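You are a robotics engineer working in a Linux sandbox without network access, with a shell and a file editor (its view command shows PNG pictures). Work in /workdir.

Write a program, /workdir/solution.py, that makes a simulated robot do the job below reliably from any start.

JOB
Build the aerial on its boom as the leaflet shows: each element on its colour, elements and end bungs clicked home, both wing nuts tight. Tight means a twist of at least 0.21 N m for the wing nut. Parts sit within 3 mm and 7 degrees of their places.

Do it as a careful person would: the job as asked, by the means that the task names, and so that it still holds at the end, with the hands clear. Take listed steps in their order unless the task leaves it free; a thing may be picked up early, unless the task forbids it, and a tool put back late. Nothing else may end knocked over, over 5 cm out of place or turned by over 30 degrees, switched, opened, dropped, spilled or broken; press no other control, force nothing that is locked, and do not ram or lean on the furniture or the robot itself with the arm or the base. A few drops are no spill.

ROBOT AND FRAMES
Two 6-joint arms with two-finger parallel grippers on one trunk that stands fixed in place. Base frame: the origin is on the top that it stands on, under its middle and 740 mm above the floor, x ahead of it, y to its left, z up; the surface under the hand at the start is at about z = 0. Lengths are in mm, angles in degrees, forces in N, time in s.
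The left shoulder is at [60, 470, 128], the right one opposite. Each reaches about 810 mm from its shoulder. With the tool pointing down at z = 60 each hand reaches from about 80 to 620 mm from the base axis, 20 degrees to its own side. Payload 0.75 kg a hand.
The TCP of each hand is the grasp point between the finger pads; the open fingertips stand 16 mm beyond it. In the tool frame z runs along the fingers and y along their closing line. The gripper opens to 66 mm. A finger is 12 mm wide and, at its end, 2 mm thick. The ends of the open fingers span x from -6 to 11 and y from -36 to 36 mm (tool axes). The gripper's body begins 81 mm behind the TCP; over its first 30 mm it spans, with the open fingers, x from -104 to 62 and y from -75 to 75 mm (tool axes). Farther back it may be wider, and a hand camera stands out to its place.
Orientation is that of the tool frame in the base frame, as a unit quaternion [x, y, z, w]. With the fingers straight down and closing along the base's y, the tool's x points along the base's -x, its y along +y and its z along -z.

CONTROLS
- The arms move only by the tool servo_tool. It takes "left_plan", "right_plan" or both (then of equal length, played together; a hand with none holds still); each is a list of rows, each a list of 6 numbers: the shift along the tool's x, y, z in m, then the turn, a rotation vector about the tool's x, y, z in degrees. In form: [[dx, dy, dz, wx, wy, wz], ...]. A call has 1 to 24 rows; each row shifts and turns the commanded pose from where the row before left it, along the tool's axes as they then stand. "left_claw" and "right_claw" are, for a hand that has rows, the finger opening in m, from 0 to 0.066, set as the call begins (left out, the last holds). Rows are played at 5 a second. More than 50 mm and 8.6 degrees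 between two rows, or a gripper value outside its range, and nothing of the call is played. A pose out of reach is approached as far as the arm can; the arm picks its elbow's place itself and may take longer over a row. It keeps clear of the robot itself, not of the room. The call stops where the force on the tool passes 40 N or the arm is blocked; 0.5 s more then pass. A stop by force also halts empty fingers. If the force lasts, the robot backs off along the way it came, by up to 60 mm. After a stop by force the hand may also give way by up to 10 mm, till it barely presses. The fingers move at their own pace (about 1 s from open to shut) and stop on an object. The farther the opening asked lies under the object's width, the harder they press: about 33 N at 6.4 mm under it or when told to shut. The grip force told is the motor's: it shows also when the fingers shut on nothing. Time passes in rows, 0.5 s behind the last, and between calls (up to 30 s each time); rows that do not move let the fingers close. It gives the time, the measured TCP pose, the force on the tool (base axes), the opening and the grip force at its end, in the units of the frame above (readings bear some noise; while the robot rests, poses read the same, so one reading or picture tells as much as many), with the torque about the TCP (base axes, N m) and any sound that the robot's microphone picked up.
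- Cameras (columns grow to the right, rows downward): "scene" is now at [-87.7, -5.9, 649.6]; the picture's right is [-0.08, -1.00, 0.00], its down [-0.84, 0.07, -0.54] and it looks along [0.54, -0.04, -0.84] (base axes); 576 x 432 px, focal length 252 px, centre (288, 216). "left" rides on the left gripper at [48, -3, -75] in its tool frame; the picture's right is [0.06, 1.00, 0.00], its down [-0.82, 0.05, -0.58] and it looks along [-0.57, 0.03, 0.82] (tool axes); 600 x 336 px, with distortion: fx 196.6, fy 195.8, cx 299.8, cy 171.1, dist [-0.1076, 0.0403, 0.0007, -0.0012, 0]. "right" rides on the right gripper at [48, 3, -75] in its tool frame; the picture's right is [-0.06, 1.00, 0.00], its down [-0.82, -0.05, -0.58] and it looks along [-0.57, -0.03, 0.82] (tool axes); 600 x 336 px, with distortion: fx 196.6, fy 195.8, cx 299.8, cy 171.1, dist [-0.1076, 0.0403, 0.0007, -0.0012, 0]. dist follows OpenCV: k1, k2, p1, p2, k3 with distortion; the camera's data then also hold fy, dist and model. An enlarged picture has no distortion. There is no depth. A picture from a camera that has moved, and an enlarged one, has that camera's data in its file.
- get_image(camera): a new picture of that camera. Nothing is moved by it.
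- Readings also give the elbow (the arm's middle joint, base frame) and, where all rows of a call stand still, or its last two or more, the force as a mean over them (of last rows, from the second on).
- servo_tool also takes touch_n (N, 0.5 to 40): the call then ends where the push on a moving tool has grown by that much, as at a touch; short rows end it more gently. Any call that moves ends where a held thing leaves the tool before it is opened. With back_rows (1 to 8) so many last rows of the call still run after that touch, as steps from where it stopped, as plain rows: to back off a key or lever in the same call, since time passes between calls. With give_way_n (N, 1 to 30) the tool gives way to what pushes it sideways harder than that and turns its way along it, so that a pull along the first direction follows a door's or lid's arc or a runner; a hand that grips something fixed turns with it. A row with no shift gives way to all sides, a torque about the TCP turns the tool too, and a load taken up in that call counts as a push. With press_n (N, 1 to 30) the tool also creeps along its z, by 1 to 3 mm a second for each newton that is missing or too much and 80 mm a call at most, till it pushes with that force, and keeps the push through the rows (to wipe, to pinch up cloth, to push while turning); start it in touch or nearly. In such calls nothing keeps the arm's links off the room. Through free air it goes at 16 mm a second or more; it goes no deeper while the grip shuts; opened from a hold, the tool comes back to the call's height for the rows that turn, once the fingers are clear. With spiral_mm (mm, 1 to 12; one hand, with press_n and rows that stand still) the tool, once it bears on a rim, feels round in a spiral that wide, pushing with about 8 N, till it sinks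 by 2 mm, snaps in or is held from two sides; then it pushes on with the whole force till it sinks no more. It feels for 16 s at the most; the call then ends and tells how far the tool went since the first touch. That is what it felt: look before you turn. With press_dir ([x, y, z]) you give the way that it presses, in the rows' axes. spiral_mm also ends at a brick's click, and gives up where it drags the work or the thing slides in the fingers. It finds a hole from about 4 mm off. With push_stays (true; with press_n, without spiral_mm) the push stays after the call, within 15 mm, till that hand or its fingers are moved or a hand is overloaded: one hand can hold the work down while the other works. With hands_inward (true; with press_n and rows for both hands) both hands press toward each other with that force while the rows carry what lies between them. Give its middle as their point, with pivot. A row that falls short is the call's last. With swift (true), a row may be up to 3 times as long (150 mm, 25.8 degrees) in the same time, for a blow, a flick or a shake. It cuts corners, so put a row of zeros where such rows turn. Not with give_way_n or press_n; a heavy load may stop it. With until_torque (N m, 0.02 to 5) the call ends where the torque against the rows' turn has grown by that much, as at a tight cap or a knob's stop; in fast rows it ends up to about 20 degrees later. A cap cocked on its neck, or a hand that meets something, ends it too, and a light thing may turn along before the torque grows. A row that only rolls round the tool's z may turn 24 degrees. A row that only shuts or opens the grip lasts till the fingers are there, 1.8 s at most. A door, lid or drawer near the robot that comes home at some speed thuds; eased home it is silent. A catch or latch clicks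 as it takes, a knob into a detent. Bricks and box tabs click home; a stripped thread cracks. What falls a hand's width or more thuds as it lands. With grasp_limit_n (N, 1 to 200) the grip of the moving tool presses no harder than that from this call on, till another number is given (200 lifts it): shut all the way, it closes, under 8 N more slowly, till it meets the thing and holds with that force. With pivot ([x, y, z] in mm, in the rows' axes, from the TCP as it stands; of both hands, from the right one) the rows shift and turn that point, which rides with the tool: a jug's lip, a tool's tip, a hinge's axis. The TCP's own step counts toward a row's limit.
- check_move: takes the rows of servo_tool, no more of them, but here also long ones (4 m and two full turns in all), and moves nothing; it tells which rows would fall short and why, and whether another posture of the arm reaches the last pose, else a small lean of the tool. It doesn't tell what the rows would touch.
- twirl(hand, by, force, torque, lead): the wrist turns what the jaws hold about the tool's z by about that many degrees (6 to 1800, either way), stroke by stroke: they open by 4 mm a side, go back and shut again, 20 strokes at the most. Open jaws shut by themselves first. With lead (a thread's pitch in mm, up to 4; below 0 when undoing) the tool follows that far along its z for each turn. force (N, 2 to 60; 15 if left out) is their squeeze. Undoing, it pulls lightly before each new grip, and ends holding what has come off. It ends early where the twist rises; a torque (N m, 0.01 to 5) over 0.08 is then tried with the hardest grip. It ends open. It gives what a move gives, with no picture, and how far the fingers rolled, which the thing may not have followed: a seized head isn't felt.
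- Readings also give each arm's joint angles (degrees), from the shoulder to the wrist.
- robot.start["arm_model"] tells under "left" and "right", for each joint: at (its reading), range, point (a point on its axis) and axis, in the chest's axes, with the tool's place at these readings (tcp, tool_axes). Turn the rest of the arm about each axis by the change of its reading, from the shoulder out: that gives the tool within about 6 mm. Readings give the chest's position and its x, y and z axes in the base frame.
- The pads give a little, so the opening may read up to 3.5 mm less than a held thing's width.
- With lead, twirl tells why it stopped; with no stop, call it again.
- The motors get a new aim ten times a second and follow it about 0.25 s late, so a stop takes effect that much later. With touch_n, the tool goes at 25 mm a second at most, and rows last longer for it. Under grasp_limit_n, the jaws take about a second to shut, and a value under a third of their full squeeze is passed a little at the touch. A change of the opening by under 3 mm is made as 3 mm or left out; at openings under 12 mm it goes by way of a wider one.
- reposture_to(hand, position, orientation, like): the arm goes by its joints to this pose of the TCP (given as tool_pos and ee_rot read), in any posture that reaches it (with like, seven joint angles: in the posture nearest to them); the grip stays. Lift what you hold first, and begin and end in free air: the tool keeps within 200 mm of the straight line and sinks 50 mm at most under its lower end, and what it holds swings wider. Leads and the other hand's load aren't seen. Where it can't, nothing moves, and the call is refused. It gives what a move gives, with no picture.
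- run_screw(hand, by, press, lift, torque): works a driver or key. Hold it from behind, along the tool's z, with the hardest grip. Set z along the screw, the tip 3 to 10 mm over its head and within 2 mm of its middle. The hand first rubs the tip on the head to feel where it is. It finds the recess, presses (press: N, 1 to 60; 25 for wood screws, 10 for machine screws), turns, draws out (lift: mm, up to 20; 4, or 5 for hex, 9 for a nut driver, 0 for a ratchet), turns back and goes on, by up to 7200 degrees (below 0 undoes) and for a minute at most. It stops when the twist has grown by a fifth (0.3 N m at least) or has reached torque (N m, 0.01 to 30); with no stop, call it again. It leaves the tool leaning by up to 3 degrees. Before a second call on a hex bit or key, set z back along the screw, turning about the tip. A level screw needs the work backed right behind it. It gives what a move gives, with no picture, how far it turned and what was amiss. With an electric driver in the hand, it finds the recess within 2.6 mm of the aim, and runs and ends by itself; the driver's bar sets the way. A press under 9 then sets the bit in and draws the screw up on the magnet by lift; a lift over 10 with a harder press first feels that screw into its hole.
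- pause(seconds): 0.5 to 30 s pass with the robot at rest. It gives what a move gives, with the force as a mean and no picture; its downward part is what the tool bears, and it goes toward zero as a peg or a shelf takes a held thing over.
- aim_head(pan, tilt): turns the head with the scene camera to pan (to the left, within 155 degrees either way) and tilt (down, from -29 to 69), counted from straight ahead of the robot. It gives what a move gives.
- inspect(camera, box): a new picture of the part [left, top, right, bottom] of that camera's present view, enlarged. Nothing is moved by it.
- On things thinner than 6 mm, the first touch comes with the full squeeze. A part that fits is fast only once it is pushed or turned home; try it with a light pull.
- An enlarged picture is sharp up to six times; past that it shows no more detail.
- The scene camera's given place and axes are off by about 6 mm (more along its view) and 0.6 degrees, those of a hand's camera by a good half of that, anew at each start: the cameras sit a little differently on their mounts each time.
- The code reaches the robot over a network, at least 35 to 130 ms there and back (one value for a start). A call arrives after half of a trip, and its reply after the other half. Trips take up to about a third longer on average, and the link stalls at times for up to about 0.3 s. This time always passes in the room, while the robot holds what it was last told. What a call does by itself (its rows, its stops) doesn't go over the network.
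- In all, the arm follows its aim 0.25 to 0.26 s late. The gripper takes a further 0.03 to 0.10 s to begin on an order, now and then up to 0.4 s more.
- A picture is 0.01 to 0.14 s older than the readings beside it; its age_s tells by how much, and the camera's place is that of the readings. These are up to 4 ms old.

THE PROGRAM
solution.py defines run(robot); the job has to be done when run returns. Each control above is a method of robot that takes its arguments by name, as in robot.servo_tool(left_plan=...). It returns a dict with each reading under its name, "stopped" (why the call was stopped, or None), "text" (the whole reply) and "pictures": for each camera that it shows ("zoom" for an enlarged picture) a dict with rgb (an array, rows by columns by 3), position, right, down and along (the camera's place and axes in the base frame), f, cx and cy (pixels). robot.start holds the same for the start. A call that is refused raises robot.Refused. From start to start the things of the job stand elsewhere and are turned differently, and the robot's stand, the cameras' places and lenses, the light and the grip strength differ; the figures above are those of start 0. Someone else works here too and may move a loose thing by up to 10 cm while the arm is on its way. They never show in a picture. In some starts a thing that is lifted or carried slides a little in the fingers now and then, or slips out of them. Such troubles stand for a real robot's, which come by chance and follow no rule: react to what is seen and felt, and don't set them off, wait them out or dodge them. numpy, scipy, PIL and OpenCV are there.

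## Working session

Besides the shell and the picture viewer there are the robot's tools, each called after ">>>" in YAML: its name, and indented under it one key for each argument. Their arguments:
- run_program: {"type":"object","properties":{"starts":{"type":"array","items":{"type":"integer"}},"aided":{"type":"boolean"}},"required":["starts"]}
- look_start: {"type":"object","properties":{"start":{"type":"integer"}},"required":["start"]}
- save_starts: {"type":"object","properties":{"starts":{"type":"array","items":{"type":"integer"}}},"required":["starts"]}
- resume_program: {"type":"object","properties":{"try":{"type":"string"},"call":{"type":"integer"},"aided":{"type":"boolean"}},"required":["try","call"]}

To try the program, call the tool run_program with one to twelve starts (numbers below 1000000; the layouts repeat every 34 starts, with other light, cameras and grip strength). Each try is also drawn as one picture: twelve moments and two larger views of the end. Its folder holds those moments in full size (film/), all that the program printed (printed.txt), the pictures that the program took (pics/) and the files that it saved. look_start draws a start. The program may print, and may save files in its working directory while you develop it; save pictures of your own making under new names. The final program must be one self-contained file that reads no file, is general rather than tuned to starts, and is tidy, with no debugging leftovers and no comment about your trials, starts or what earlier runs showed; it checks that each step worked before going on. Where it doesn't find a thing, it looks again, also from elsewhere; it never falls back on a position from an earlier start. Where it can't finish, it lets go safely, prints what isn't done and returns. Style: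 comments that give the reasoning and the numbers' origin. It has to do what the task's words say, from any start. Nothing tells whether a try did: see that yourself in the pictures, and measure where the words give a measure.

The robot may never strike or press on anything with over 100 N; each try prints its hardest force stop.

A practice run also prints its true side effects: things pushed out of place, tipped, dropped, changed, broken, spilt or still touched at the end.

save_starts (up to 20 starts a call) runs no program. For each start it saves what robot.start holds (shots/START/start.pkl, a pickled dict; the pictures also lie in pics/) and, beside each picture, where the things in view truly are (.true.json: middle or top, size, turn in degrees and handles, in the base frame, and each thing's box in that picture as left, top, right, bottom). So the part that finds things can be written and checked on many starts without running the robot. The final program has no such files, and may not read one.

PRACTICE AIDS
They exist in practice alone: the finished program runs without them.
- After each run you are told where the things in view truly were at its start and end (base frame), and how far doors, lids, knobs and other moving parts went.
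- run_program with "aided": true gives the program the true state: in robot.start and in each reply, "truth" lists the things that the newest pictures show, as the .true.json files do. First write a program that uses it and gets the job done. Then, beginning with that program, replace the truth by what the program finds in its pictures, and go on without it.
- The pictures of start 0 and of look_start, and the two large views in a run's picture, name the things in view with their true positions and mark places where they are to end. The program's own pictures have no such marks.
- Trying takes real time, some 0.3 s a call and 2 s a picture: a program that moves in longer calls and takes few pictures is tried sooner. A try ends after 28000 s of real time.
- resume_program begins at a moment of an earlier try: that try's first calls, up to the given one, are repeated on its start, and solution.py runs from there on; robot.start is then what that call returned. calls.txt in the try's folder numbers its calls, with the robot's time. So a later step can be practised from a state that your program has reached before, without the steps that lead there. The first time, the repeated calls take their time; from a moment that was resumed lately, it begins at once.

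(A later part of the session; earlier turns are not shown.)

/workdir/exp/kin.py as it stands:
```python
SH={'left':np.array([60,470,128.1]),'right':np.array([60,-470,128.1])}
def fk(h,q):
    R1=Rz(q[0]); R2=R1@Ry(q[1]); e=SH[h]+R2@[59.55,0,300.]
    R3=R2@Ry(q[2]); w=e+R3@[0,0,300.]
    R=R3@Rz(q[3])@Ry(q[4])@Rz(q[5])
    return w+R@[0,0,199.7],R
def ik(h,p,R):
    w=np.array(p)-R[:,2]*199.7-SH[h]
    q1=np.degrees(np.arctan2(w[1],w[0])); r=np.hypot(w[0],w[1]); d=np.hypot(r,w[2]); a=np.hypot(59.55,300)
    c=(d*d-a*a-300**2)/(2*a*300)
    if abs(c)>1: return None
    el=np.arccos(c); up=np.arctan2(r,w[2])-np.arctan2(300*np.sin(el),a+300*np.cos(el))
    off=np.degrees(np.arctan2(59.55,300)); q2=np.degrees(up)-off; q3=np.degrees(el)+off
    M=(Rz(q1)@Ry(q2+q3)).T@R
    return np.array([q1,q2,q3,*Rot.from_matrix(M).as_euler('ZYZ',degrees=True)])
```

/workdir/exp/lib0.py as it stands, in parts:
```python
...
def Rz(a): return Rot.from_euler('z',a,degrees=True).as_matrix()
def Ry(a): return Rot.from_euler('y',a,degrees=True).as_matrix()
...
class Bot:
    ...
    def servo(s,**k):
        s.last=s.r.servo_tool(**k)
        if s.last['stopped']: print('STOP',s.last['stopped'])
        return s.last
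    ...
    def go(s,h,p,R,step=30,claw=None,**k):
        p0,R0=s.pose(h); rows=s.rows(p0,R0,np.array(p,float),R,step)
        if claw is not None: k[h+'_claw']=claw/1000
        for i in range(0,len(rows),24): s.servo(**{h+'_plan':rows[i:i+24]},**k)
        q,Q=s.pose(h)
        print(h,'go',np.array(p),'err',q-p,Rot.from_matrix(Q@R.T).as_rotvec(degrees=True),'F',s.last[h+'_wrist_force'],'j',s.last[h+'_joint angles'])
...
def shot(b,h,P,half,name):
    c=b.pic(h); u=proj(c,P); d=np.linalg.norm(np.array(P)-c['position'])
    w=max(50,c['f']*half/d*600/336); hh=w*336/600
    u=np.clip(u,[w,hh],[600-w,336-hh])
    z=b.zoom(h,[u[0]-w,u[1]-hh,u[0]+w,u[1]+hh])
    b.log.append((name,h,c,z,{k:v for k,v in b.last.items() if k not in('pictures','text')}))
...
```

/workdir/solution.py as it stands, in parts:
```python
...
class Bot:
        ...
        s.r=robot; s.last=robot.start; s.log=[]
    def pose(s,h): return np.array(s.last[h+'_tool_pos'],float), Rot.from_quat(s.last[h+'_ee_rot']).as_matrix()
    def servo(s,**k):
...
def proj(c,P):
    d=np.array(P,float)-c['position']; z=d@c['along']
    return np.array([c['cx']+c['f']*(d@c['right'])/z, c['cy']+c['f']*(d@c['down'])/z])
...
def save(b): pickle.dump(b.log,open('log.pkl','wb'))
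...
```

View /workdir/pics/a.png

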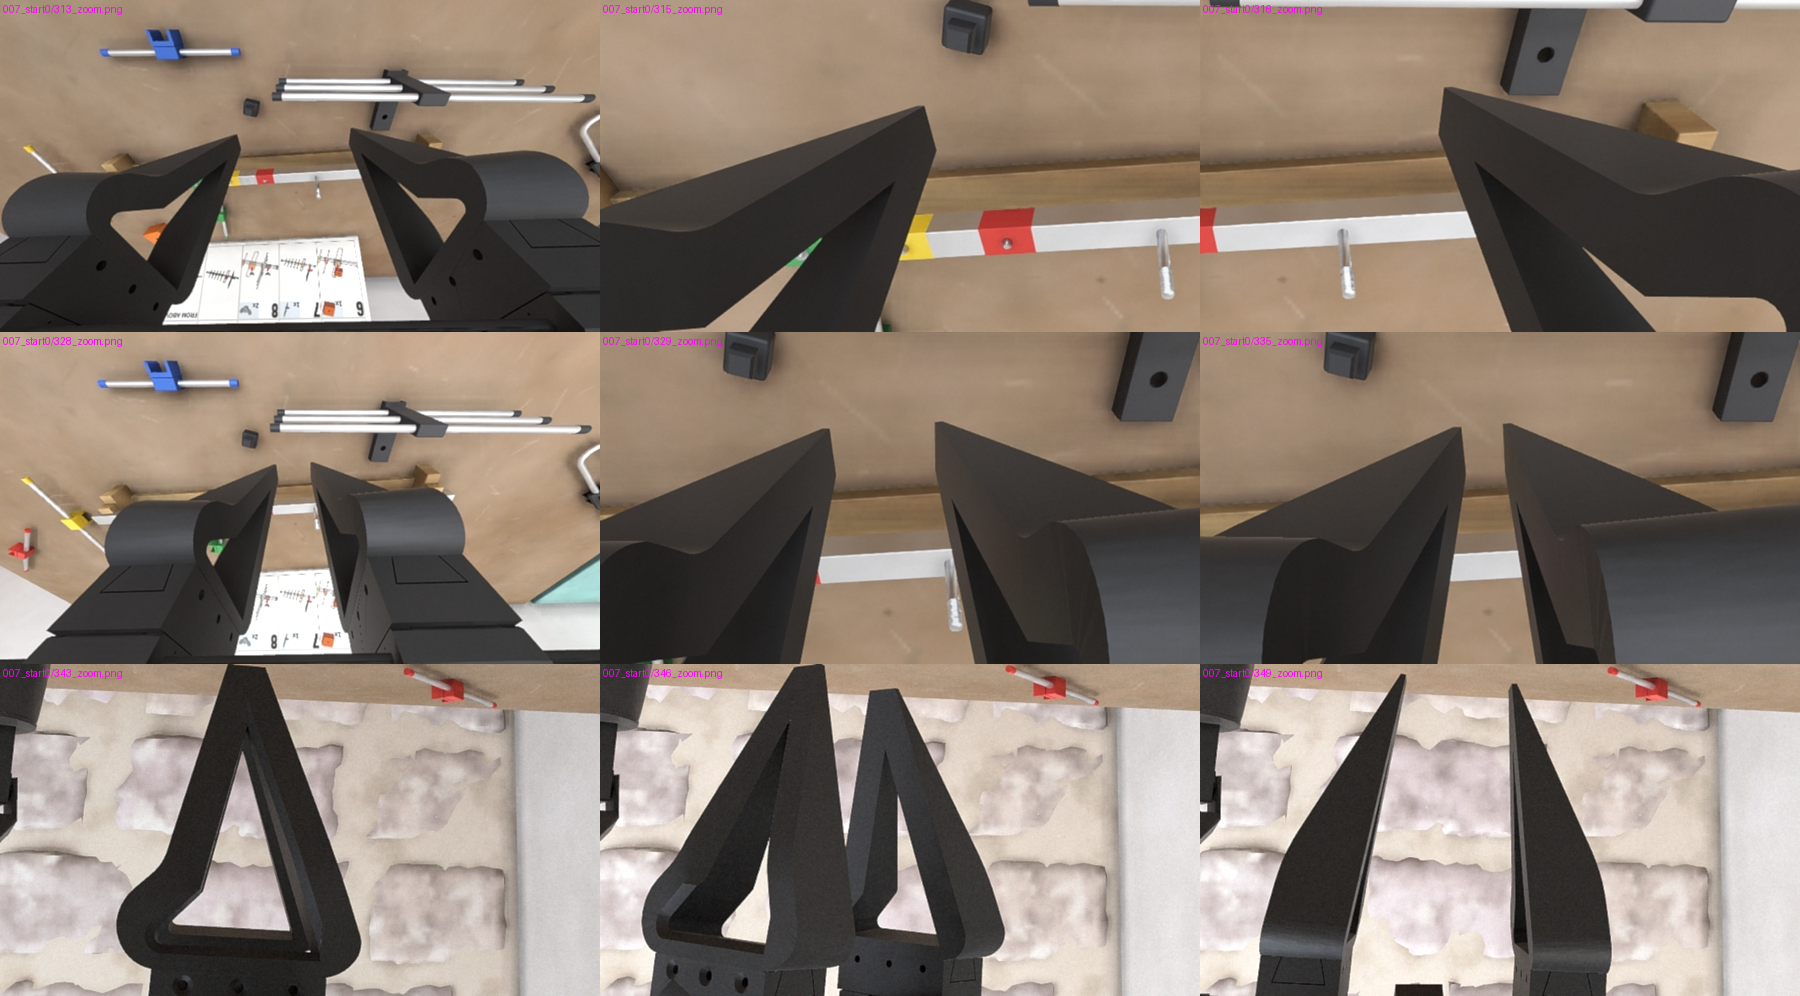

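```bash
cd /workdir
mkdir -p src; cat > src/00_head.py <<'EOF'
import itertools

import cv2
import numpy as np
from scipy.spatial import ConvexHull
from scipy.spatial.transform import Rotation

EOF
cat > src/10_frames.py <<'EOF'

# ---------------------------------------------------------------------------------------------
# Frames: 4 x 4 matrices, in mm and degrees
# ---------------------------------------------------------------------------------------------

def shift(x=0.0, y=0.0, z=0.0):
    frame = np.eye(4)
    frame[:3, 3] = x, y, z
    return frame


def turn(x=0.0, y=0.0, z=0.0):
    """The frame turned by the rotation vector (x, y, z)."""
    frame = np.eye(4)
    frame[:3, :3] = cv2.Rodrigues(np.radians([x, y, z], dtype=float))[0]
    return frame


def inv(frame):
    back = np.eye(4)
    back[:3, :3] = frame[:3, :3].T
    back[:3, 3] = -frame[:3, :3].T @ frame[:3, 3]
    return back


def carry(frame, points):
    return np.asarray(points, float) @ frame[:3, :3].T + frame[:3, 3]


def gap(frame, goal):
    """Shift and rotation vector, in base axes, that take one frame to another."""
    rotation = Rotation.from_matrix(goal[:3, :3] @ frame[:3, :3].T)
    return np.r_[goal[:3, 3] - frame[:3, 3], rotation.as_rotvec(degrees=True)]


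def nudge(frame, step):
    """The frame moved by a gap: turned about its own origin, then shifted."""
    moved = turn(*step[3:]) @ frame
    moved[:3, 3] = frame[:3, 3] + step[:3]
    return moved


def apart(frame, goal):
    """Distance and angle between two frames."""
    step = gap(frame, goal)
    return np.linalg.norm(step[:3]), np.linalg.norm(step[3:])


def raised(frame, height):
    return shift(z=height) @ frame


DOWN = turn(y=180)                  # fingers straight down, closing along the base's y

EOF
cat > src/20_shape.py <<'EOF'

# ---------------------------------------------------------------------------------------------
# Shapes: unions of convex solids, for drawing edges and for finding collisions
# ---------------------------------------------------------------------------------------------

def box(xs, ys, zs, rounding=0.0):
    """Corners of a box, each side given as (from, to) or as a width about zero."""
    spans = [np.sort(s) if np.ndim(s) else np.array([-s / 2, s / 2]) for s in (xs, ys, zs)]
    corners = np.array(list(itertools.product(*spans)), float)
    if not rounding:
        return corners
    fan = np.array([d for d in itertools.product(range(3), repeat=3) if max(d) == 2], float)
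    fan = fan[(fan == 0).any(1)]
    fan = np.unique(fan / np.linalg.norm(fan, axis=1)[:, None], axis=0)
    out = np.sign(corners - corners.mean(0))
    return np.vstack([c + rounding * s * (fan - 1) for c, s in zip(corners, out)])


def ring(centre, axis, radius, count=16):
    axis = np.asarray(axis, float) / np.linalg.norm(axis)
    u = np.cross(axis, np.eye(3)[np.argmin(abs(axis))])
    u /= np.linalg.norm(u)
    angle = np.linspace(0, 2 * np.pi, count, endpoint=False)[:, None]
    return np.asarray(centre) + radius * (np.cos(angle) * u + np.sin(angle) * np.cross(axis, u))


def rod(start, end, radius, count=16):
    axis = np.subtract(end, start)
    return np.vstack([ring(start, axis, radius, count), ring(end, axis, radius, count)])


def plate(outline, axis, span):
    """An outline in the two other axes, drawn out along `axis`."""
    return np.vstack([np.insert(np.array(outline, float), axis, s, axis=1) for s in span])


class Shape:
    """Solids are (corner points, paint); marks are closed outlines drawn on a face."""

    def __init__(self, solids, marks=()):
        self.solids = [np.asarray(points, float) for points, _ in solids]
        self.paints = [paint for _, paint in solids]
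        ends, normals, planes, first = [], [], [], 0
        for points in self.solids:
            hull = ConvexHull(points)
            planes.append(np.unique(hull.equations.round(5), axis=0))
            for face, (corners, others) in enumerate(zip(hull.simplices, hull.neighbors)):
                for k, other in enumerate(others):
                    pair = hull.equations[[face, other], :3]
                    if face < other and pair[0] @ pair[1] < 0.9999:
                        ends.append(first + np.delete(corners, k))
                        normals.append(pair)
            first += len(points)
        self.solid_edges = len(ends)
        for outline, normal in marks:
            count = len(outline)
            ends += [first + np.array([k, (k + 1) % count]) for k in range(count)]
            normals += [[normal, normal]] * count
            first += count
        self.corners = np.vstack(self.solids + [outline for outline, _ in marks])
        self.ends, self.normals = np.array(ends), np.array(normals, float)
        # Facets that meet at under 32 degrees stand for a curved face and show no edge.
        self.sharp = (self.normals[:, 0] * self.normals[:, 1]).sum(1) < 0.85
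        self.sharp[self.solid_edges:] = True
        self.planes = np.vstack(planes)
        self.starts = np.cumsum([0] + [len(p) for p in planes[:-1]])
        self.low, self.high = self.corners.min(0), self.corners.max(0)
        self.middle = (self.low + self.high) / 2
        self.radius = np.linalg.norm(self.high - self.middle)

    def hides(self, points, eye, margin=-0.15):
        """Which points (own frame) lie behind the shape, grown by `margin`, seen from `eye`."""
        here = points @ self.planes[:, :3].T + self.planes[:, 3] - margin
        there = self.planes[:, :3] @ eye + self.planes[:, 3] - margin
        with np.errstate(divide="ignore", invalid="ignore"):
            crossing = here / (here - there)
        enter = np.where(here > 0, np.where(there > 0, 2.0, crossing), 0.0)
        leave = np.where((here <= 0) & (there > 0), crossing, 1.0)
        return (np.maximum.reduceat(enter, self.starts, 1)
                < np.minimum.reduceat(leave, self.starts, 1)).any(1)

    def distance(self, points):
        """A lower bound of each point's distance from the shape; below zero inside."""
        above = points @ self.planes[:, :3].T + self.planes[:, 3]
        return np.maximum.reduceat(above, self.starts, 1).min(1)

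    def edge_points(self, eye, spacing):
        """Points along the outlines and creases that face `eye`: (edge number, share of it)."""
        a, b = self.corners[self.ends].transpose(1, 0, 2)
        facing = np.einsum("ijk,ik->ij", self.normals, eye - a) > 0
        shown = np.flatnonzero((facing[:, 0] != facing[:, 1]) | (facing[:, 0] & self.sharp))
        sight = (a[shown] + b[shown]) / 2 - eye
        length = np.linalg.norm(np.cross(b[shown] - a[shown], sight), axis=1)
        reach = np.r_[0, np.cumsum(length / np.linalg.norm(sight, axis=1))]
        along = np.arange(spacing / 2, reach[-1], spacing)
        k = np.searchsorted(reach, along) - 1
        return shown[k], (along - reach[k]) / (reach[k + 1] - reach[k])

EOF
cat > src/40_view.py <<'EOF'

# ---------------------------------------------------------------------------------------------
# Seeing: a shape's pose is found by laying its edges on the edges in a picture
# ---------------------------------------------------------------------------------------------

class View:
    """An enlarged picture (these have no distortion) with its camera."""

    def __init__(self, picture, blockers=()):
        self.rgb = np.asarray(picture["rgb"])
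        self.size = np.array(self.rgb.shape[1::-1])
        self.focal = np.array([picture["f"], picture.get("fy", picture["f"])])
        self.centre = np.array([picture["cx"], picture["cy"]]) - 0.5    # in array indices
        axes = np.column_stack([picture[k] for k in ("right", "down", "along")])
        self.frame = shift(*picture["position"])
        self.frame[:3, :3] = Rotation.from_matrix(axes).as_matrix()
        self.blockers = list(blockers)          # (shape, pose, margin) of what may be in the way
        self.slopes = {}

    @property
    def eye(self):
        return self.frame[:3, 3]

    def project(self, points):
        local = (np.asarray(points, float) - self.eye) @ self.frame[:3, :3]
        return self.centre + self.focal * local[..., :2] / np.maximum(local[..., 2:], 1e-3)

    def on_plane(self, pixels, height):
        flat = (np.asarray(pixels, float) - self.centre) / self.focal
        rays = np.concatenate([flat, np.ones_like(flat[..., :1])], -1) @ self.frame[:3, :3].T
        return self.eye + rays * (height - self.eye[2]) / np.minimum(rays[..., 2:], -1e-3)

    def scale(self, point):
        """Pixels to the mm at a point."""
        return self.focal[0] / max((point - self.eye) @ self.frame[:3, 2], 10.0)

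    def shows(self, points, border=3):
        pixels = self.project(points)
        seen = ((pixels > border) & (pixels < self.size - 1 - border)).all(1)
        for shape, pose, margin in self.blockers:
            back = inv(pose)
            seen[seen] = ~shape.hides(carry(back, points[seen]), carry(back, self.eye), margin)
        return seen

    def slope(self, blur):
        """Colour gradients over the local brightness, so that edges on black parts count too."""
        if blur not in self.slopes:
            image = cv2.GaussianBlur(self.rgb.astype(np.float32), (0, 0), blur)
            level = cv2.GaussianBlur(image.mean(2), (0, 0), 3 * blur)[..., None] + 25
            # Shadows change the grey level alone, so the two colour differences weigh more.
            mixed = image @ np.array([[.33, 1.2, .7], [.33, -1.2, .7], [.33, 0, -1.4]], np.float32)
            self.slopes[blur] = [cv2.Sobel(mixed, cv2.CV_32F, *d, scale=blur / 8) / level
                                 for d in ((1, 0), (0, 1))]
        return self.slopes[blur]

    def contrast(self, pixels, normals, blur):
        """Strength of an edge across `normals` at `pixels` (rows, columns, 2), less that along."""
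        u, v = (np.ascontiguousarray(pixels[..., k], np.float32) for k in (0, 1))
        du, dv = (cv2.remap(g, u, v, cv2.INTER_LINEAR) for g in self.slope(blur))
        nu, nv = (normals[:, k, None, None].astype(np.float32) for k in (0, 1))
        across = np.sqrt(((du * nu + dv * nv) ** 2).sum(2))
        along = np.sqrt(((du * nv - dv * nu) ** 2).sum(2))
        return np.maximum(across - 1.5 * along, 0)


class Outline:
    """The points of a shape's edges that a view should show, with their normals in the picture."""

    def __init__(self, view, shape, pose, spacing=4.0, limit=600):
        eye = carry(inv(pose), view.eye)
        nearest = carry(pose, np.clip(eye, shape.low, shape.high))
        edge, share = shape.edge_points(eye, spacing * np.linalg.norm(nearest - view.eye)
                                        / view.focal[0])
        a, b = shape.corners[shape.ends[edge]].transpose(1, 0, 2)
        points = a + share[:, None] * (b - a)
        keep = np.flatnonzero(view.shows(carry(pose, points)))
        keep = keep[::len(keep) // (2 * limit) + 1]
        keep = keep[~shape.hides(points[keep], eye)]
        self.view, self.edge, self.share, self.points = view, edge[keep], share[keep], points[keep]
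        self.pixels = view.project(carry(pose, self.points))
        run = (b - a)[keep] / np.linalg.norm((b - a)[keep], axis=1)[:, None]
        tangent = view.project(carry(pose, self.points + 0.1 * run)) - self.pixels
        self.normals = tangent[:, ::-1] * [1, -1] / (np.linalg.norm(tangent, axis=1)[:, None] + 1e-9)

    def __len__(self):
        return len(self.points)

    def edges_near(self, reach, blur):
        """For each point the four strongest edges on its normal: their offsets and weights."""
        steps = np.arange(-reach - 1, reach + 2)
        line = self.pixels[:, None] + steps[:, None] * self.normals[:, None]
        profile = self.view.contrast(line, self.normals, blur)
        left, middle, right = profile[:, :-2], profile[:, 1:-1], profile[:, 2:]
        peaks = np.where((middle >= left) & (middle > right), middle, 0)
        offsets = steps[1:-1] + 0.5 * (left - right) / np.minimum(left - 2 * middle + right, -1e-6)
        best = np.argsort(-peaks, 1)[:, :4]
        return (np.take_along_axis(offsets, best, 1).clip(-reach, reach),
                edge_weight(np.take_along_axis(peaks, best, 1)))


def edge_weight(contrast):
    """0 for the grain of a picture (under 0.01), near 1 for any real border (over 0.06)."""
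    return contrast ** 2 / (contrast ** 2 + 0.03 ** 2)


def refine(views, shape, pose, prior, spread, reaches=(10, 5, 3)):
    """Least squares on the edges, held to `prior` by `spread` (x, y, z in mm, three turns).

    Gives the pose and the share of the shape's visible edges that the pictures bear out."""
    pivot = shift(*shape.middle)
    stiffness = np.diag(1 / np.square(spread, dtype=float))
    support = 0.0
    for reach in reaches:
        lines = [o for o in (Outline(v, shape, pose) for v in views) if len(o)]
        if sum(map(len, lines)) < 12:
            return pose, 0.0
        found = [o.edges_near(reach, 1.0 if reach < 8 else 1.5) for o in lines]
        for width in np.geomspace(reach / 2, max(reach / 5, 0.7), 5):
            middle = pose @ pivot
            normal, pull = stiffness.copy(), stiffness @ gap(middle, prior @ pivot)
            votes = []
            for o, (offsets, weights) in zip(lines, found):
                points = carry(pose, o.points)
                moved = ((o.view.project(points) - o.pixels) * o.normals).sum(1)
                misses = offsets - moved[:, None]
                fits = weights * np.exp(-0.5 * (misses / width) ** 2)
                pick = np.arange(len(o)), fits.argmax(1)
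                local = (points - o.view.eye) @ o.view.frame[:3, :3]
                sideways = o.normals * o.view.focal / local[:, 2:]
                inward = -(sideways * local[:, :2]).sum(1) / local[:, 2]
                by_shift = np.column_stack([sideways, inward]) @ o.view.frame[:3, :3].T
                rates = np.hstack([by_shift, np.radians(np.cross(points - middle[:3, 3], by_shift))])
                # Neighbouring points err together: about ten of them count as one measurement.
                weighed = rates.T * fits[pick] / (10 * width ** 2)
                normal += weighed @ rates
                pull += weighed @ misses[pick]
                votes.append((weights * np.exp(-0.5 * (misses / 1.2) ** 2)).max(1))
            pose = nudge(middle, np.linalg.solve(normal, pull)) @ inv(pivot)
            support = np.concatenate(votes).mean()
    return pose, support


def slide(view, shape, pose, reach):
    """Moves a pose across the view, by up to `reach` mm, to where its edges fit best."""
    outline = Outline(view, shape, pose, limit=150)
    if len(outline) < 8:
        return pose, 0.0
    middle = carry(pose, shape.middle)
    scale = view.scale(middle)
    stride = max(2.0, reach * scale / 22)
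    line = np.arange(-np.ceil(reach * scale / stride), np.ceil(reach * scale / stride) + 1) * stride
    steps = np.stack(np.meshgrid(line, line), -1).reshape(-1, 2)
    blur = 1.5 if stride < 3 else 2.5 if stride < 6 else 4.0
    score = edge_weight(view.contrast(outline.pixels[:, None] + steps, outline.normals, blur) / 2)
    best = score.mean(0).argmax()
    return shift(*view.frame[:3, :2] @ steps[best] / scale) @ pose, score[:, best].mean()


def locate(views, shape, guesses, reach, spread, keep=3):
    """The best fit from any of the guessed poses, each up to `reach` mm off."""
    slid = sorted((slide(views[0], shape, g, reach) for g in guesses), key=lambda s: -s[1])
    reaches = (16, 8, 4, 3) if views[0].scale(guesses[0][:3, 3]) > 3 else (5, 3, 2)
    return max((refine(views, shape, pose, pose, spread, reaches) for pose, _ in slid[:keep]),
               key=lambda fit: fit[1])

EOF
cat > tools/dev.py <<'EOF'
import glob, pickle, json, time, sys
for f in sorted(glob.glob('/workdir/src/*.py')): exec(compile(open(f).read(),f,'exec'))
np.set_printoptions(precision=2, suppress=True, linewidth=200)
from PIL import Image
def overlay(view,items,k=1):
    im=cv2.resize(view.rgb,None,fx=k,fy=k,interpolation=cv2.INTER_CUBIC).copy()
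    for n,(shape,pose) in enumerate(items):
        o=Outline(view,shape,pose,spacing=3/k,limit=3000)
        for u in o.pixels:
            x,y=np.round((u+.5)*k-.5).astype(int); im[y,x]=[(0,255,0),(255,0,255),(0,255,255),(255,255,0)][n%4]
    return im
def sheet(ims,cols,out,labels=None):
    w=max(i.shape[1] for i in ims); h=max(i.shape[0] for i in ims); rows=(len(ims)+cols-1)//cols
    s=np.zeros((h*rows,w*cols,3),np.uint8)
    for k,i in enumerate(ims):
        y,x=h*(k//cols),w*(k%cols); s[y:y+i.shape[0],x:x+i.shape[1]]=i
        if labels: cv2.putText(s,labels[k],(x+3,y+14),cv2.FONT_HERSHEY_SIMPLEX,.45,(255,255,0),1)
    Image.fromarray(s).save(out)
def loadpic(path):
    d=json.load(open(path.replace('.png','.json'))); d['rgb']=np.array(Image.open(path).convert('RGB')); return d
def tool_of(r,h):
    T=shift(*r[h+'_tool_pos']); T[:3,:3]=Rotation.from_quat(r[h+'_ee_rot']).as_matrix(); return T
def fit_shape(make,par,free,data,iters=4,reach=5):
    """data: list of [view,pose,prior,spread]; fits the free parameters with the poses."""
    for it in range(iters):
        shape=make(par); N=np.eye(len(free))*1/1.0**2; g=np.zeros(len(free)); sup=[]
        dV=[]
        for k in free:
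            q=dict(par); q[k]+=1e-3; dV.append((make(q).corners-shape.corners)/1e-3)
        for d in data:
            view,pose,prior,spread=d
            pose,s=refine([view],shape,pose,pose,spread,(reach,3)); d[1]=pose; sup.append(s)
            o=Outline(view,shape,pose,spacing=2,limit=3000); off,w=o.edges_near(reach,1.0)
            wd=reach/2 if it<iters-2 else 1.2
            fits=w*np.exp(-.5*(off/wd)**2); pk=np.arange(len(o)),fits.argmax(1); r=off[pk]; w=fits[pk]/20
            cols=[]
            def col(P,e): return ((view.project(P)-o.pixels)*o.normals).sum(1)/e
            for j in range(6): cols.append(col(carry(nudge(pose,np.eye(6)[j]*1e-3),o.points),1e-3))
            for D in dV:
                a,b=D[shape.ends[o.edge]].transpose(1,0,2); cols.append(col(carry(pose,o.points+1e-3*(a+o.share[:,None]*(b-a))),1e-3))
            J=np.array(cols).T; A=(J.T*w)@J; bb=(J.T*w)@r; A[:6,:6]+=np.diag(1/np.square(spread))
            K=np.linalg.solve(A[:6,:6],A[:6,6:]); N+=A[6:,6:]-A[6:,:6]@K; g+=bb[6:]-K.T@bb[:6]
        st=np.linalg.solve(N,g)
        for k,s in zip(free,st): par[k]+=s
    print({k:(round(float(par[k]),2),round(float(s),2)) for k,s in zip(free,np.sqrt(np.diag(np.linalg.inv(N))))},np.array(sup))
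    return make(par)
EOF
cat > exp/m1.py <<'EOF'
exec(open('/workdir/tools/dev.py').read())
L=pickle.load(open('/workdir/runs/006_start1/log.pkl','rb'))
print({k:v for k,v in L[0][3].items() if k!='rgb'})
def element(p):
    W=p['W']/2; I=p['I']/2
    s=[(box(18,p['W'],(p['h2'],24),1.0),'c'),(box(18,p['W'],(p['h1'],p['h2']),.3),'c'),(rod((0,-70,p['rz']),(0,70,p['rz']),p['r']),'m')]
    for g in(1,-1): s.append((plate([(g*W,0),(g*W,p['h1']),(g*I,p['h1']),(g*I,p['cz']),(g*(I+p['cy']),0)],0,(-9,9)),'c'))
    return Shape(s,[(ring((0,0,p['h1']),(0,0,1),p['hole']),(0,0,-1))])
def nut(p):
    s=[(rod((0,0,0),(0,0,p['H']),p['R'],24),'m')]
    for g in(1,-1): s.append((plate([(g*6,p['z0']),(g*p['x1'],p['z1']),(g*p['x2'],p['z2']),(g*p['x3'],p['z3']),(g*p['x4'],p['z4']),(g*p['x5'],9)],1,(-p['t']/2,p['t']/2)),'m'))
    return Shape(s,[(ring((0,0,0),(0,0,1),p['hole']),(0,0,-1))])
def bung(p):
    return Shape([(box(17,17,(0,p['H']),1.5),'k'),(np.vstack([box(p['S'],p['S'],(p['H'],p['z1'])),box(p['S2'],p['S2'],(p['z1']+.5,p['z2']))[1::2]]),'k')])
def cover(p):
    return Shape([(box(41,41,(0,p['H'])),'o')],[(ring((0,0,p['H']),(0,0,1),p['hole']),(0,0,1))])
def run(name,make,par,free,guesses,reach=20):
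    shape=make(par); data=[]
    for n,h,c,z,r in L:
        if n!=name: continue
        v=View(z); t=time.time()
        pose,s=locate([v],shape,guesses,reach,[10,10,10,5,5,5]); print(name,round(s,2),round(time.time()-t,2),[gap(g,pose) for g in guesses if apart(g,pose)[1]<25][:1])
        data.append([v,pose,pose,np.array([10,10,10,5,5,5.])])
    shape=fit_shape(make,par,free,data,8,8)
    for d in data: print('   ',gap(guesses[0],d[1]))
    return [overlay(d[0],[(shape,d[1])]) for d in data]
if __name__=='__main__':
  ims=[]
  par=dict(W=22,I=16,h1=10,h2=14,rz=19,r=3,cz=2,cy=1.5,hole=3)
  ims+=run('blue',element,par,list(par),[shift(109,-229,9)@turn(z=14)@turn(y=s)@shift(z=-12) for s in(90,-90)])[:6]
  par=dict(H=10,R=7,z0=2,x1=12,z1=5,x2=16.5,z2=13.5,x3=14.5,z3=18,x4=9.5,z4=17.5,x5=5,t=3,hole=3)
  ims+=run('nut',nut,par,[k for k in par if k!='x2'],[shift(367,-382,7)@turn(z=75+s)@turn(x=90)@shift(z=-9) for s in(0,90,180,270)])[:6]
  par=dict(H=14,S=10,z1=22,S2=8,z2=24)
  ims+=run('bung',bung,par,list(par),[shift(237,70,0)@turn(z=-109)])
  par=dict(H=22,hole=3)
  ims+=run('cover',cover,par,list(par),[shift(295,19,0)@turn(z=17)])
  sheet(ims,3,'/workdir/pics/a.png')
EOF
python3 exp/m1.py
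```

```text
{'position': array([  52.1, -242.7,  138.4]), 'right': array([-0.19,  0.98,  0.01]), 'down': array([0.8 , 0.14, 0.59]), 'along': array([ 0.58,  0.12, -0.81]), 'f': 815.4, 'cx': 294.1, 'cy': 344.7, 'age_s': 0.027}
blue 0.67 0.23 [array([-0.37, 11.19, -3.38,  1.28, -1.41, -1.24])]
blue 0.64 0.2 [array([-9.94, 13.99, -1.74,  2.51,  0.8 ,  0.36])]
blue 0.65 0.18 [array([ 0.81, 10.27, -3.2 ,  1.  , -0.4 , -1.19])]
blue 0.58 0.16 [array([ 1.23,  8.2 , -3.75,  1.02, -1.18, -0.97])]
blue 0.65 0.18 [array([-1.78, 10.19, -3.65,  1.27, -0.75, -1.13])]
blue 0.51 0.16 [array([-3.08,  8.65, -3.58,  0.42,  1.81,  1.12])]
blue 0.54 0.17 [array([-1.13,  4.41, -5.73,  0.12, -1.92, -1.77])]
{'W': (22.09, 0.08), 'I': (15.93, 0.08), 'h1': (9.05, 0.05), 'h2': (13.49, 0.05), 'rz': (18.62, 0.04), 'r': (3.02, 0.02), 'cz': (2.04, 0.09), 'cy': (1.54, 0.08), 'hole': (3.13, 0.13)} [0.78 0.67 0.79 0.8  0.78 0.77 0.77]
    [ 0.21 11.4  -3.94  1.55 -1.8  -1.17]
    [-9.28 14.21 -1.71  2.26  1.66  0.38]
    [ 1.4  10.23 -4.08  1.41 -1.79 -1.15]
    [ 1.79  8.13 -4.3   0.97 -1.35 -1.18]
    [-1.29 10.6  -4.49  1.46 -1.83 -1.18]
    [-2.06  9.33 -4.28  1.53 -2.25 -1.24]
    [-0.6   3.5  -4.93 -0.37 -1.95 -1.79]
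nut 0.55 0.16 [array([ 1.85,  0.51, -3.61, -2.03, -4.64, -0.9 ])]
nut 0.6 0.17 [array([ 2.59,  3.1 , -3.13,  0.67, -3.97, -0.11])]
nut 0.52 0.16 [array([ 2.82,  1.6 , -2.96, -1.61, -4.03, -1.13])]
nut 0.55 0.15 [array([ 4.57,  0.93, -2.89, -0.81, -4.04, -0.71])]
nut 0.63 0.18 [array([ 2.22, -2.24, -6.78, -1.27, -3.19, -1.11])]
nut 0.56 0.16 [array([ 4.4 , -1.49, -3.16, -1.27, -4.67, -1.21])]
nut 0.52 0.17 [array([ 6.02,  1.41, -2.32, -0.47, -3.01, -0.38])]
{'H': (9.14, 0.07), 'R': (6.8, 0.07), 'z0': (2.45, 0.11), 'x1': (12.0, 0.13), 'z1': (5.03, 0.12), 'z2': (13.06, 0.13), 'x3': (14.49, 0.13), 'z3': (18.12, 0.13), 'x4': (9.42, 0.09), 'z4': (17.63, 0.13), 'x5': (4.82, 0.08), 't': (3.4, 0.13), 'hole': (3.94, 0.31)} [0.78 0.88 0.69 0.68 0.88 0.79 0.8 ]
    [ 1.67  0.56 -3.05 -0.7  -2.7  -0.96]
    [ 2.42  3.1  -2.99  1.82 -2.96 -0.05]
    [ 2.62  1.61 -2.64 -0.55 -2.9  -0.97]
    [ 4.28  1.1  -2.37 -1.39 -2.71 -1.18]
    [ 2.07 -2.15 -6.63 -1.47 -1.75 -1.26]
    [ 4.2  -1.54 -2.91 -1.6  -2.58 -1.19]
    [ 5.86  0.96 -3.03 -0.66 -3.29 -0.41]
bung 0.67 0.09 [array([-0.71, -3.83, -5.37, -1.24,  1.54,  0.36])]
bung 0.7 0.09 [array([ 1.86, -2.57, -3.96, -0.54,  2.03,  0.53])]
bung 0.73 0.09 [array([-2.96, -5.7 , -4.99,  0.33,  1.19,  0.42])]
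bung 0.77 0.09 [array([-3.49, -4.53, -5.53, -0.82,  1.52,  0.45])]
{'H': (14.11, 0.21), 'S': (9.7, 0.09), 'z1': (22.23, 0.31), 'S2': (7.76, 0.09), 'z2': (24.22, 0.26)} [0.75 0.77 0.75 0.87]
    [-0.87 -3.82 -4.83 -0.94  1.11  0.44]
    [ 2.17 -2.59 -4.17 -0.29  1.28  0.86]
    [-3.02 -5.63 -4.65 -0.3   1.03  0.5 ]
    [-3.41 -4.55 -4.97 -0.9   1.28  0.48]
cover 0.89 0.08 [array([-1.75, -3.82, -4.29, -1.14,  1.2 ,  0.87])]
cover 0.88 0.07 [array([-2.19, -4.42, -4.57, -0.79,  0.99,  1.01])]
{'H': (21.5, 0.64), 'hole': (3.4, 0.11)} [0.93 0.92]
    [-1.88 -3.8  -3.68 -1.07  1.47  0.89]
    [-2.29 -4.35 -3.96 -0.68  1.19  1.01]
```

View /workdir/pics/a.png

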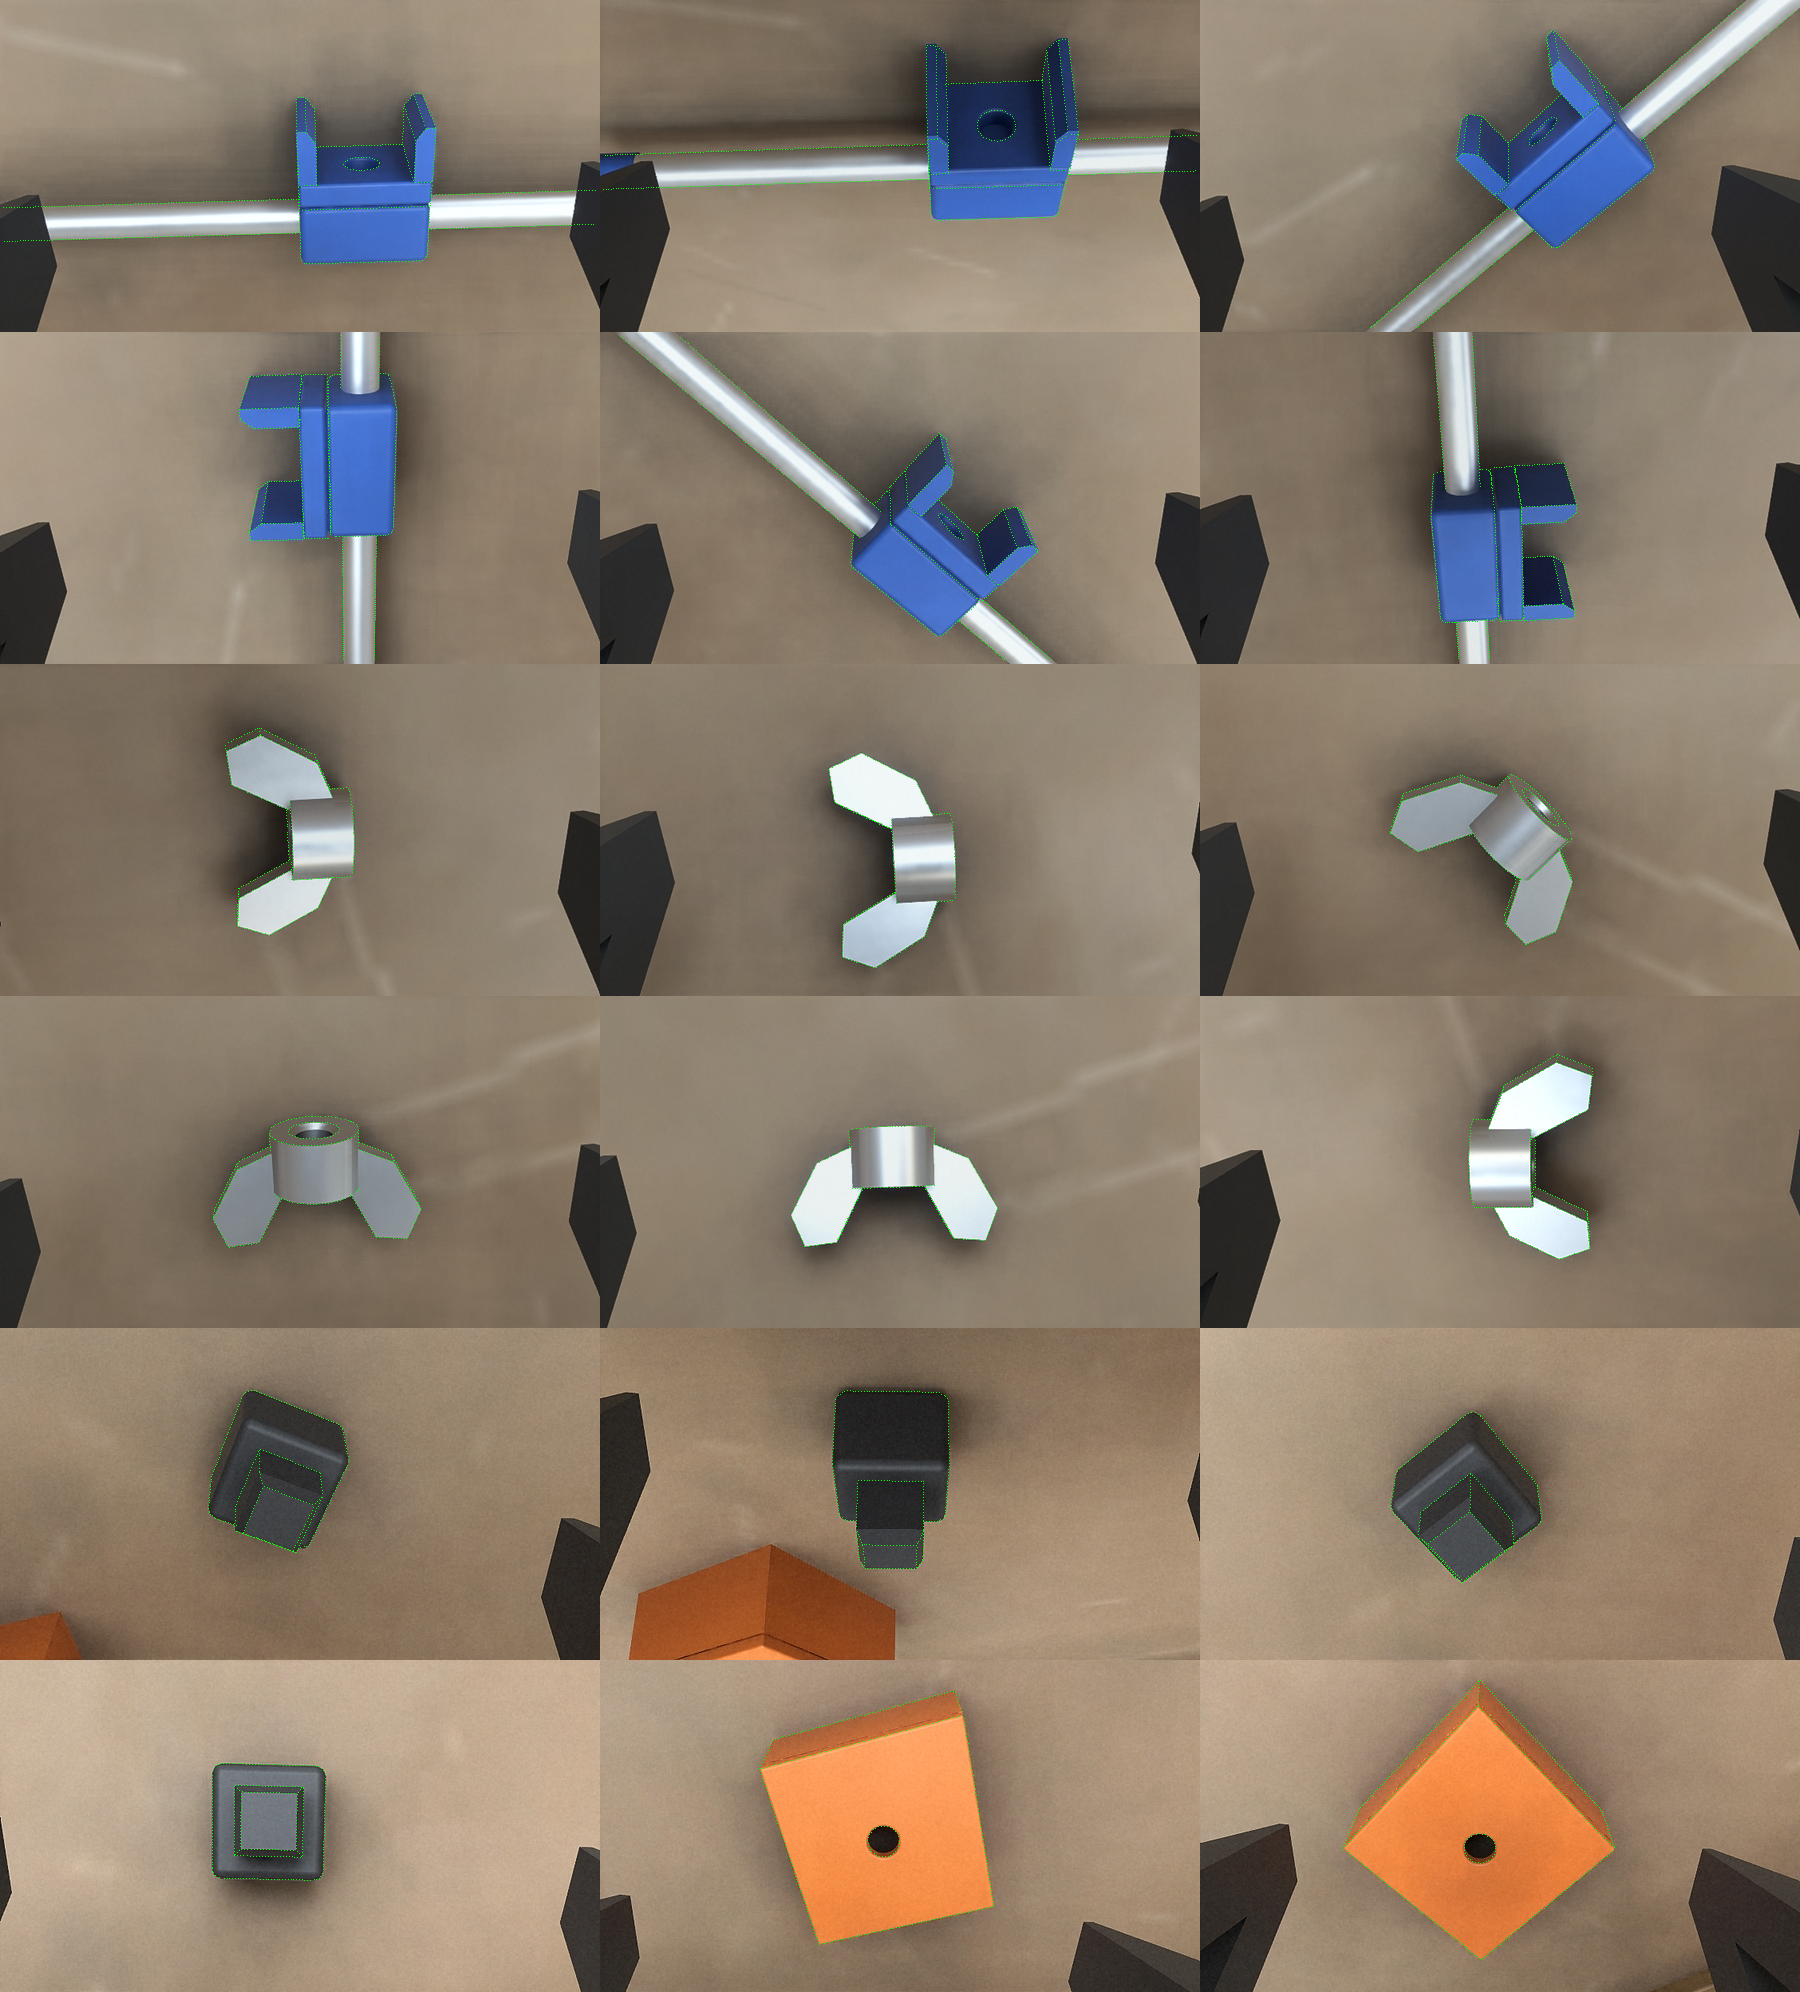

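```bash
cd /workdir; cat > exp/e4.py <<'EOF'
def run(robot):
    b=Bot(robot)
    def visit(h,P,half,name,views,z=60,x=-8):
        P=np.array(P,float)
        p,R=b.pose(h); b.go(h,[p[0],p[1],190],R)
        for k,(yaw,tilt) in enumerate(views):
            R=Rz(yaw)@DOWN@Ry(tilt)
            tcp=P-R@np.array([x,0,z])
            if k==0: b.go(h,[tcp[0],tcp[1],190],R)
            b.go(h,tcp,R); b.servo(**{h+'_plan':[[0]*6]*3}); shot(b,h,P,half,name)
    b.go('right',[200,-300,300],DOWN)
    # layout 16: dipole (166,268) yaw -4, reflector (493,352) yaw -72, block (469,215), boom (378,-10)
    visit('left',[166,268,9],120,'dipole',[(-4,0),(40,0)],170,20)
    visit('left',[166,268,9],45,'dipole',[(-4,0),(-4,-30),(-50,-35),(-94,-40),(-140,-35)],75)
    visit('left',[493,352,40],130,'refl',[(-72,0),(18,0)],190,20)
    visit('left',[493,352,30],60,'refl',[(18,-35),(-20,-35),(-72,-30),(60,-30),(108,-30)],115)
    visit('left',[469,215,9],30,'block',[(0,0),(-30,-30),(20,-30)],70)
    visit('left',[378,100,40],130,'boom',[(0,0),(0,-30)],150,20)
    visit('left',[378,200,30],55,'boom',[(0,0),(0,-35),(-45,-30),(-90,-35)],85)
    visit('left',[378,30,55],55,'boom',[(0,0),(0,-35),(-45,-30)],85)
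    b.go('left',[200,300,300],DOWN)
    visit('right',[378,-100,40],130,'boom',[(0,0),(0,-30)],150,20)
    visit('right',[378,-200,30],55,'boom',[(0,0),(0,-35),(45,-30),(90,-35)],85)
    visit('right',[378,-90,40],55,'boom',[(0,0),(0,-35),(45,-30)],85)
    save(b)
EOF
cat exp/lib0.py exp/kin.py exp/e4.py > solution.py
```

```text
(no output)
```

>>> run_program:
  starts: [16]
  aided: true

```text
start 16: the program ran to its end; ended at 151 s after 164 calls; force stops 0; side effects: none; picture: runs/008_start16/film.png
truly, at the start (base frame, mm): loop dipole middle [166.0, 268.0, 9.0], turned -4.0 degrees; brass matching block middle [469.0, 215.0, 9.0], turned 87.0 degrees; orange rain cover middle [156.0, -302.0, 11.0], turned -71.0 degrees; three-rod reflector middle [493.0, 352.0, 42.0], turned -72.0 degrees; red element middle [463.0, -505.0, 9.0], turned -105.0 degrees; yellow element middle [362.0, -303.0, 12.0], turned -93.0 degrees; green element middle [595.0, -321.0, 9.0], turned 13.0 degrees; blue element middle [236.0, -508.0, 9.0], turned 9.0 degrees; white element middle [439.0, -384.0, 9.0], turned 68.0 degrees; wing nut middle [318.0, -162.0, 7.0], turned -38.0 degrees; wing nut middle [103.0, -97.0, 7.0], turned -141.0 degrees; black end bung middle [250.0, 110.0, 12.0], turned -123.0 degrees; black end bung middle [202.0, -23.0, 12.0], turned -108.0 degrees; aerial boom middle [378.0, -10.0, 56.0], turned -90.0 degrees; leaflet middle [656.0, 30.0, 133.0], turned -94.0 degrees
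truly, at the end (base frame, mm): loop dipole middle [166.0, 268.0, 9.0], turned -4.0 degrees; brass matching block middle [469.0, 215.0, 9.0], turned 87.0 degrees; orange rain cover middle [156.0, -302.0, 11.0], turned -71.0 degrees; three-rod reflector middle [493.0, 353.0, 42.0], turned -73.0 degrees; red element middle [463.0, -505.0, 9.0], turned -105.0 degrees; yellow element middle [362.0, -303.0, 12.0], turned -93.0 degrees; green element middle [595.0, -321.0, 9.0], turned 13.0 degrees; blue element middle [236.0, -508.0, 9.0], turned 9.0 degrees; wing nut middle [318.0, -162.0, 7.0], turned -38.0 degrees; wing nut middle [103.0, -97.0, 7.0], turned -141.0 degrees; black end bung middle [250.0, 110.0, 12.0], turned -123.0 degrees; black end bung middle [202.0, -23.0, 12.0], turned -108.0 degrees; aerial boom middle [378.0, -10.0, 56.0], turned -90.0 degrees; leaflet middle [656.0, 30.0, 133.0], turned -94.0 degrees
] j [54.9, 42.1, 0.0, 46.4, -0.2, 93.6, 54.8]
left go [322.69  30.   120.04] err [-1.09 -0.9   3.16] [0.08 0.09 0.51] F [2.4, -5.3, 0.0] j [71.5, 24.7, 0.0, 82.5, -36.6, 65.7, 85.3]
left go [343.05  64.95 124.61] err [-1.25 -0.35  1.79] [-0.46 -0.08 -0.28] F [2.6, -3.8, -0.3] j [57.6, 11.1, 0.0, 100.9, -9.5, 38.5, 18.2]
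left go [200 300 300] err [-1.   1.6 -0.8] [-0.46 -0.46 -0.46] F [-0.2, -0.3, -2.0] j [50.5, -25.4, 0.0, 101.0, 0.0, 103.7, 50.0]
right go [ 197.9 -301.4  190. ] err [1.3 1.8 2.1] [-0.11  0.12 -0.11] F [1.8, 1.9, 1.7] j [50.5, -26.2, 0.0, 122.2, 0.3, 83.8, 50.7]
right go [ 398. -100.  190.] err [-4.8 -1.  -0.6] [0.23 0.23 0.34] F [-4.5, -3.9, -2.6] j [47.8, 29.3, 0.0, 55.2, 0.3, 95.5, 47.5]
right go [ 398. -100.  190.] err [0.8 1.6 0. ] [ 0.   -0.23  0.11] F [-5.6, -5.4, -3.4] j [47.7, 30.8, 0.0, 52.6, -0.1, 96.5, 47.5]
right go [ 320.32 -100.    179.9 ] err [  4.28   0.9  -11.4 ] [-1.63  1.04 -0.56] F [1.5, 5.0, 0.4] j [66.0, 11.8, 0.0, 91.0, -29.1, 68.9, 74.8]
right go [324.2 -99.7 190. ] err [-1.  -2.2 -5.6] [-0.61  0.    0.08] F [0.0, -0.3, -1.5] j [66.3, 10.7, 0.0, 89.6, -29.4, 71.4, 73.6]
right go [ 370. -200.  190.] err [-2.5  0.7 14.8] [ 2.06 -1.03  0.46] F [-3.8, -2.1, -1.9] j [40.9, 8.3, 0.0, 83.9, 0.9, 85.6, 40.4]
right go [ 370. -200.  115.] err [1.9 1.1 6.7] [ 0.57 -0.11 -0.11] F [0.7, 0.9, 0.5] j [40.8, 12.7, 0.0, 93.9, 0.5, 72.9, 40.6]
right go [ 322.69 -200.     95.04] err [  1.31  -1.6  -11.24] [-1.39  1.39 -0.92] F [1.9, 3.2, -1.5] j [60.8, 2.2, 0.0, 123.6, -42.9, 46.7, 89.4]
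right go [ 343.05 -234.95   99.61] err [-1.75  0.65 -1.21] [0.34 0.35 0.56] F [1.1, 0.4, -1.2] j [37.6, -8.2, 0.0, 131.0, 9.5, 28.0, -15.2]
right go [ 378.   -255.31   95.04] err [-2.3   0.11  8.06] [ 0.92 -1.06 -0.42] F [-2.8, -0.9, 0.3] j [17.4, 2.6, 0.0, 119.7, 43.5, 53.3, -98.0]
right go [ 376.3 -255.1  190. ] err [  2.1   0.1 -12.9] [-0.35  1.69  0.03] F [-0.8, 0.2, -2.3] j [17.2, -2.1, 0.0, 109.7, 37.5, 66.2, -86.1]
right go [370. -90. 190.] err [ 0.6 -2.9 12.9] [ 0.34 -1.72  0.34] F [-3.7, -4.6, -2.4] j [51.0, 26.2, 0.0, 57.7, -1.1, 94.8, 50.5]
right go [370. -90. 125.] err [0.7 2.9 5.9] [ 0.11 -0.23 -0.23] F [0.4, 1.2, 0.5] j [51.0, 28.1, 0.0, 68.4, -0.1, 83.2, 51.2]
right go [322.69 -90.   105.04] err [  1.41  -0.9  -14.74] [-1.71  1.17 -0.66] F [1.3, 4.3, -0.4] j [68.3, 17.9, 0.0, 99.8, -38.9, 57.2, 88.6]
right go [ 343.05 -124.95  109.61] err [-0.85  1.95 -0.21] [0.09 0.16 0.32] F [1.6, 3.8, 0.4] j [52.3, 4.5, 0.0, 113.3, -6.1, 32.6, 11.3]
```

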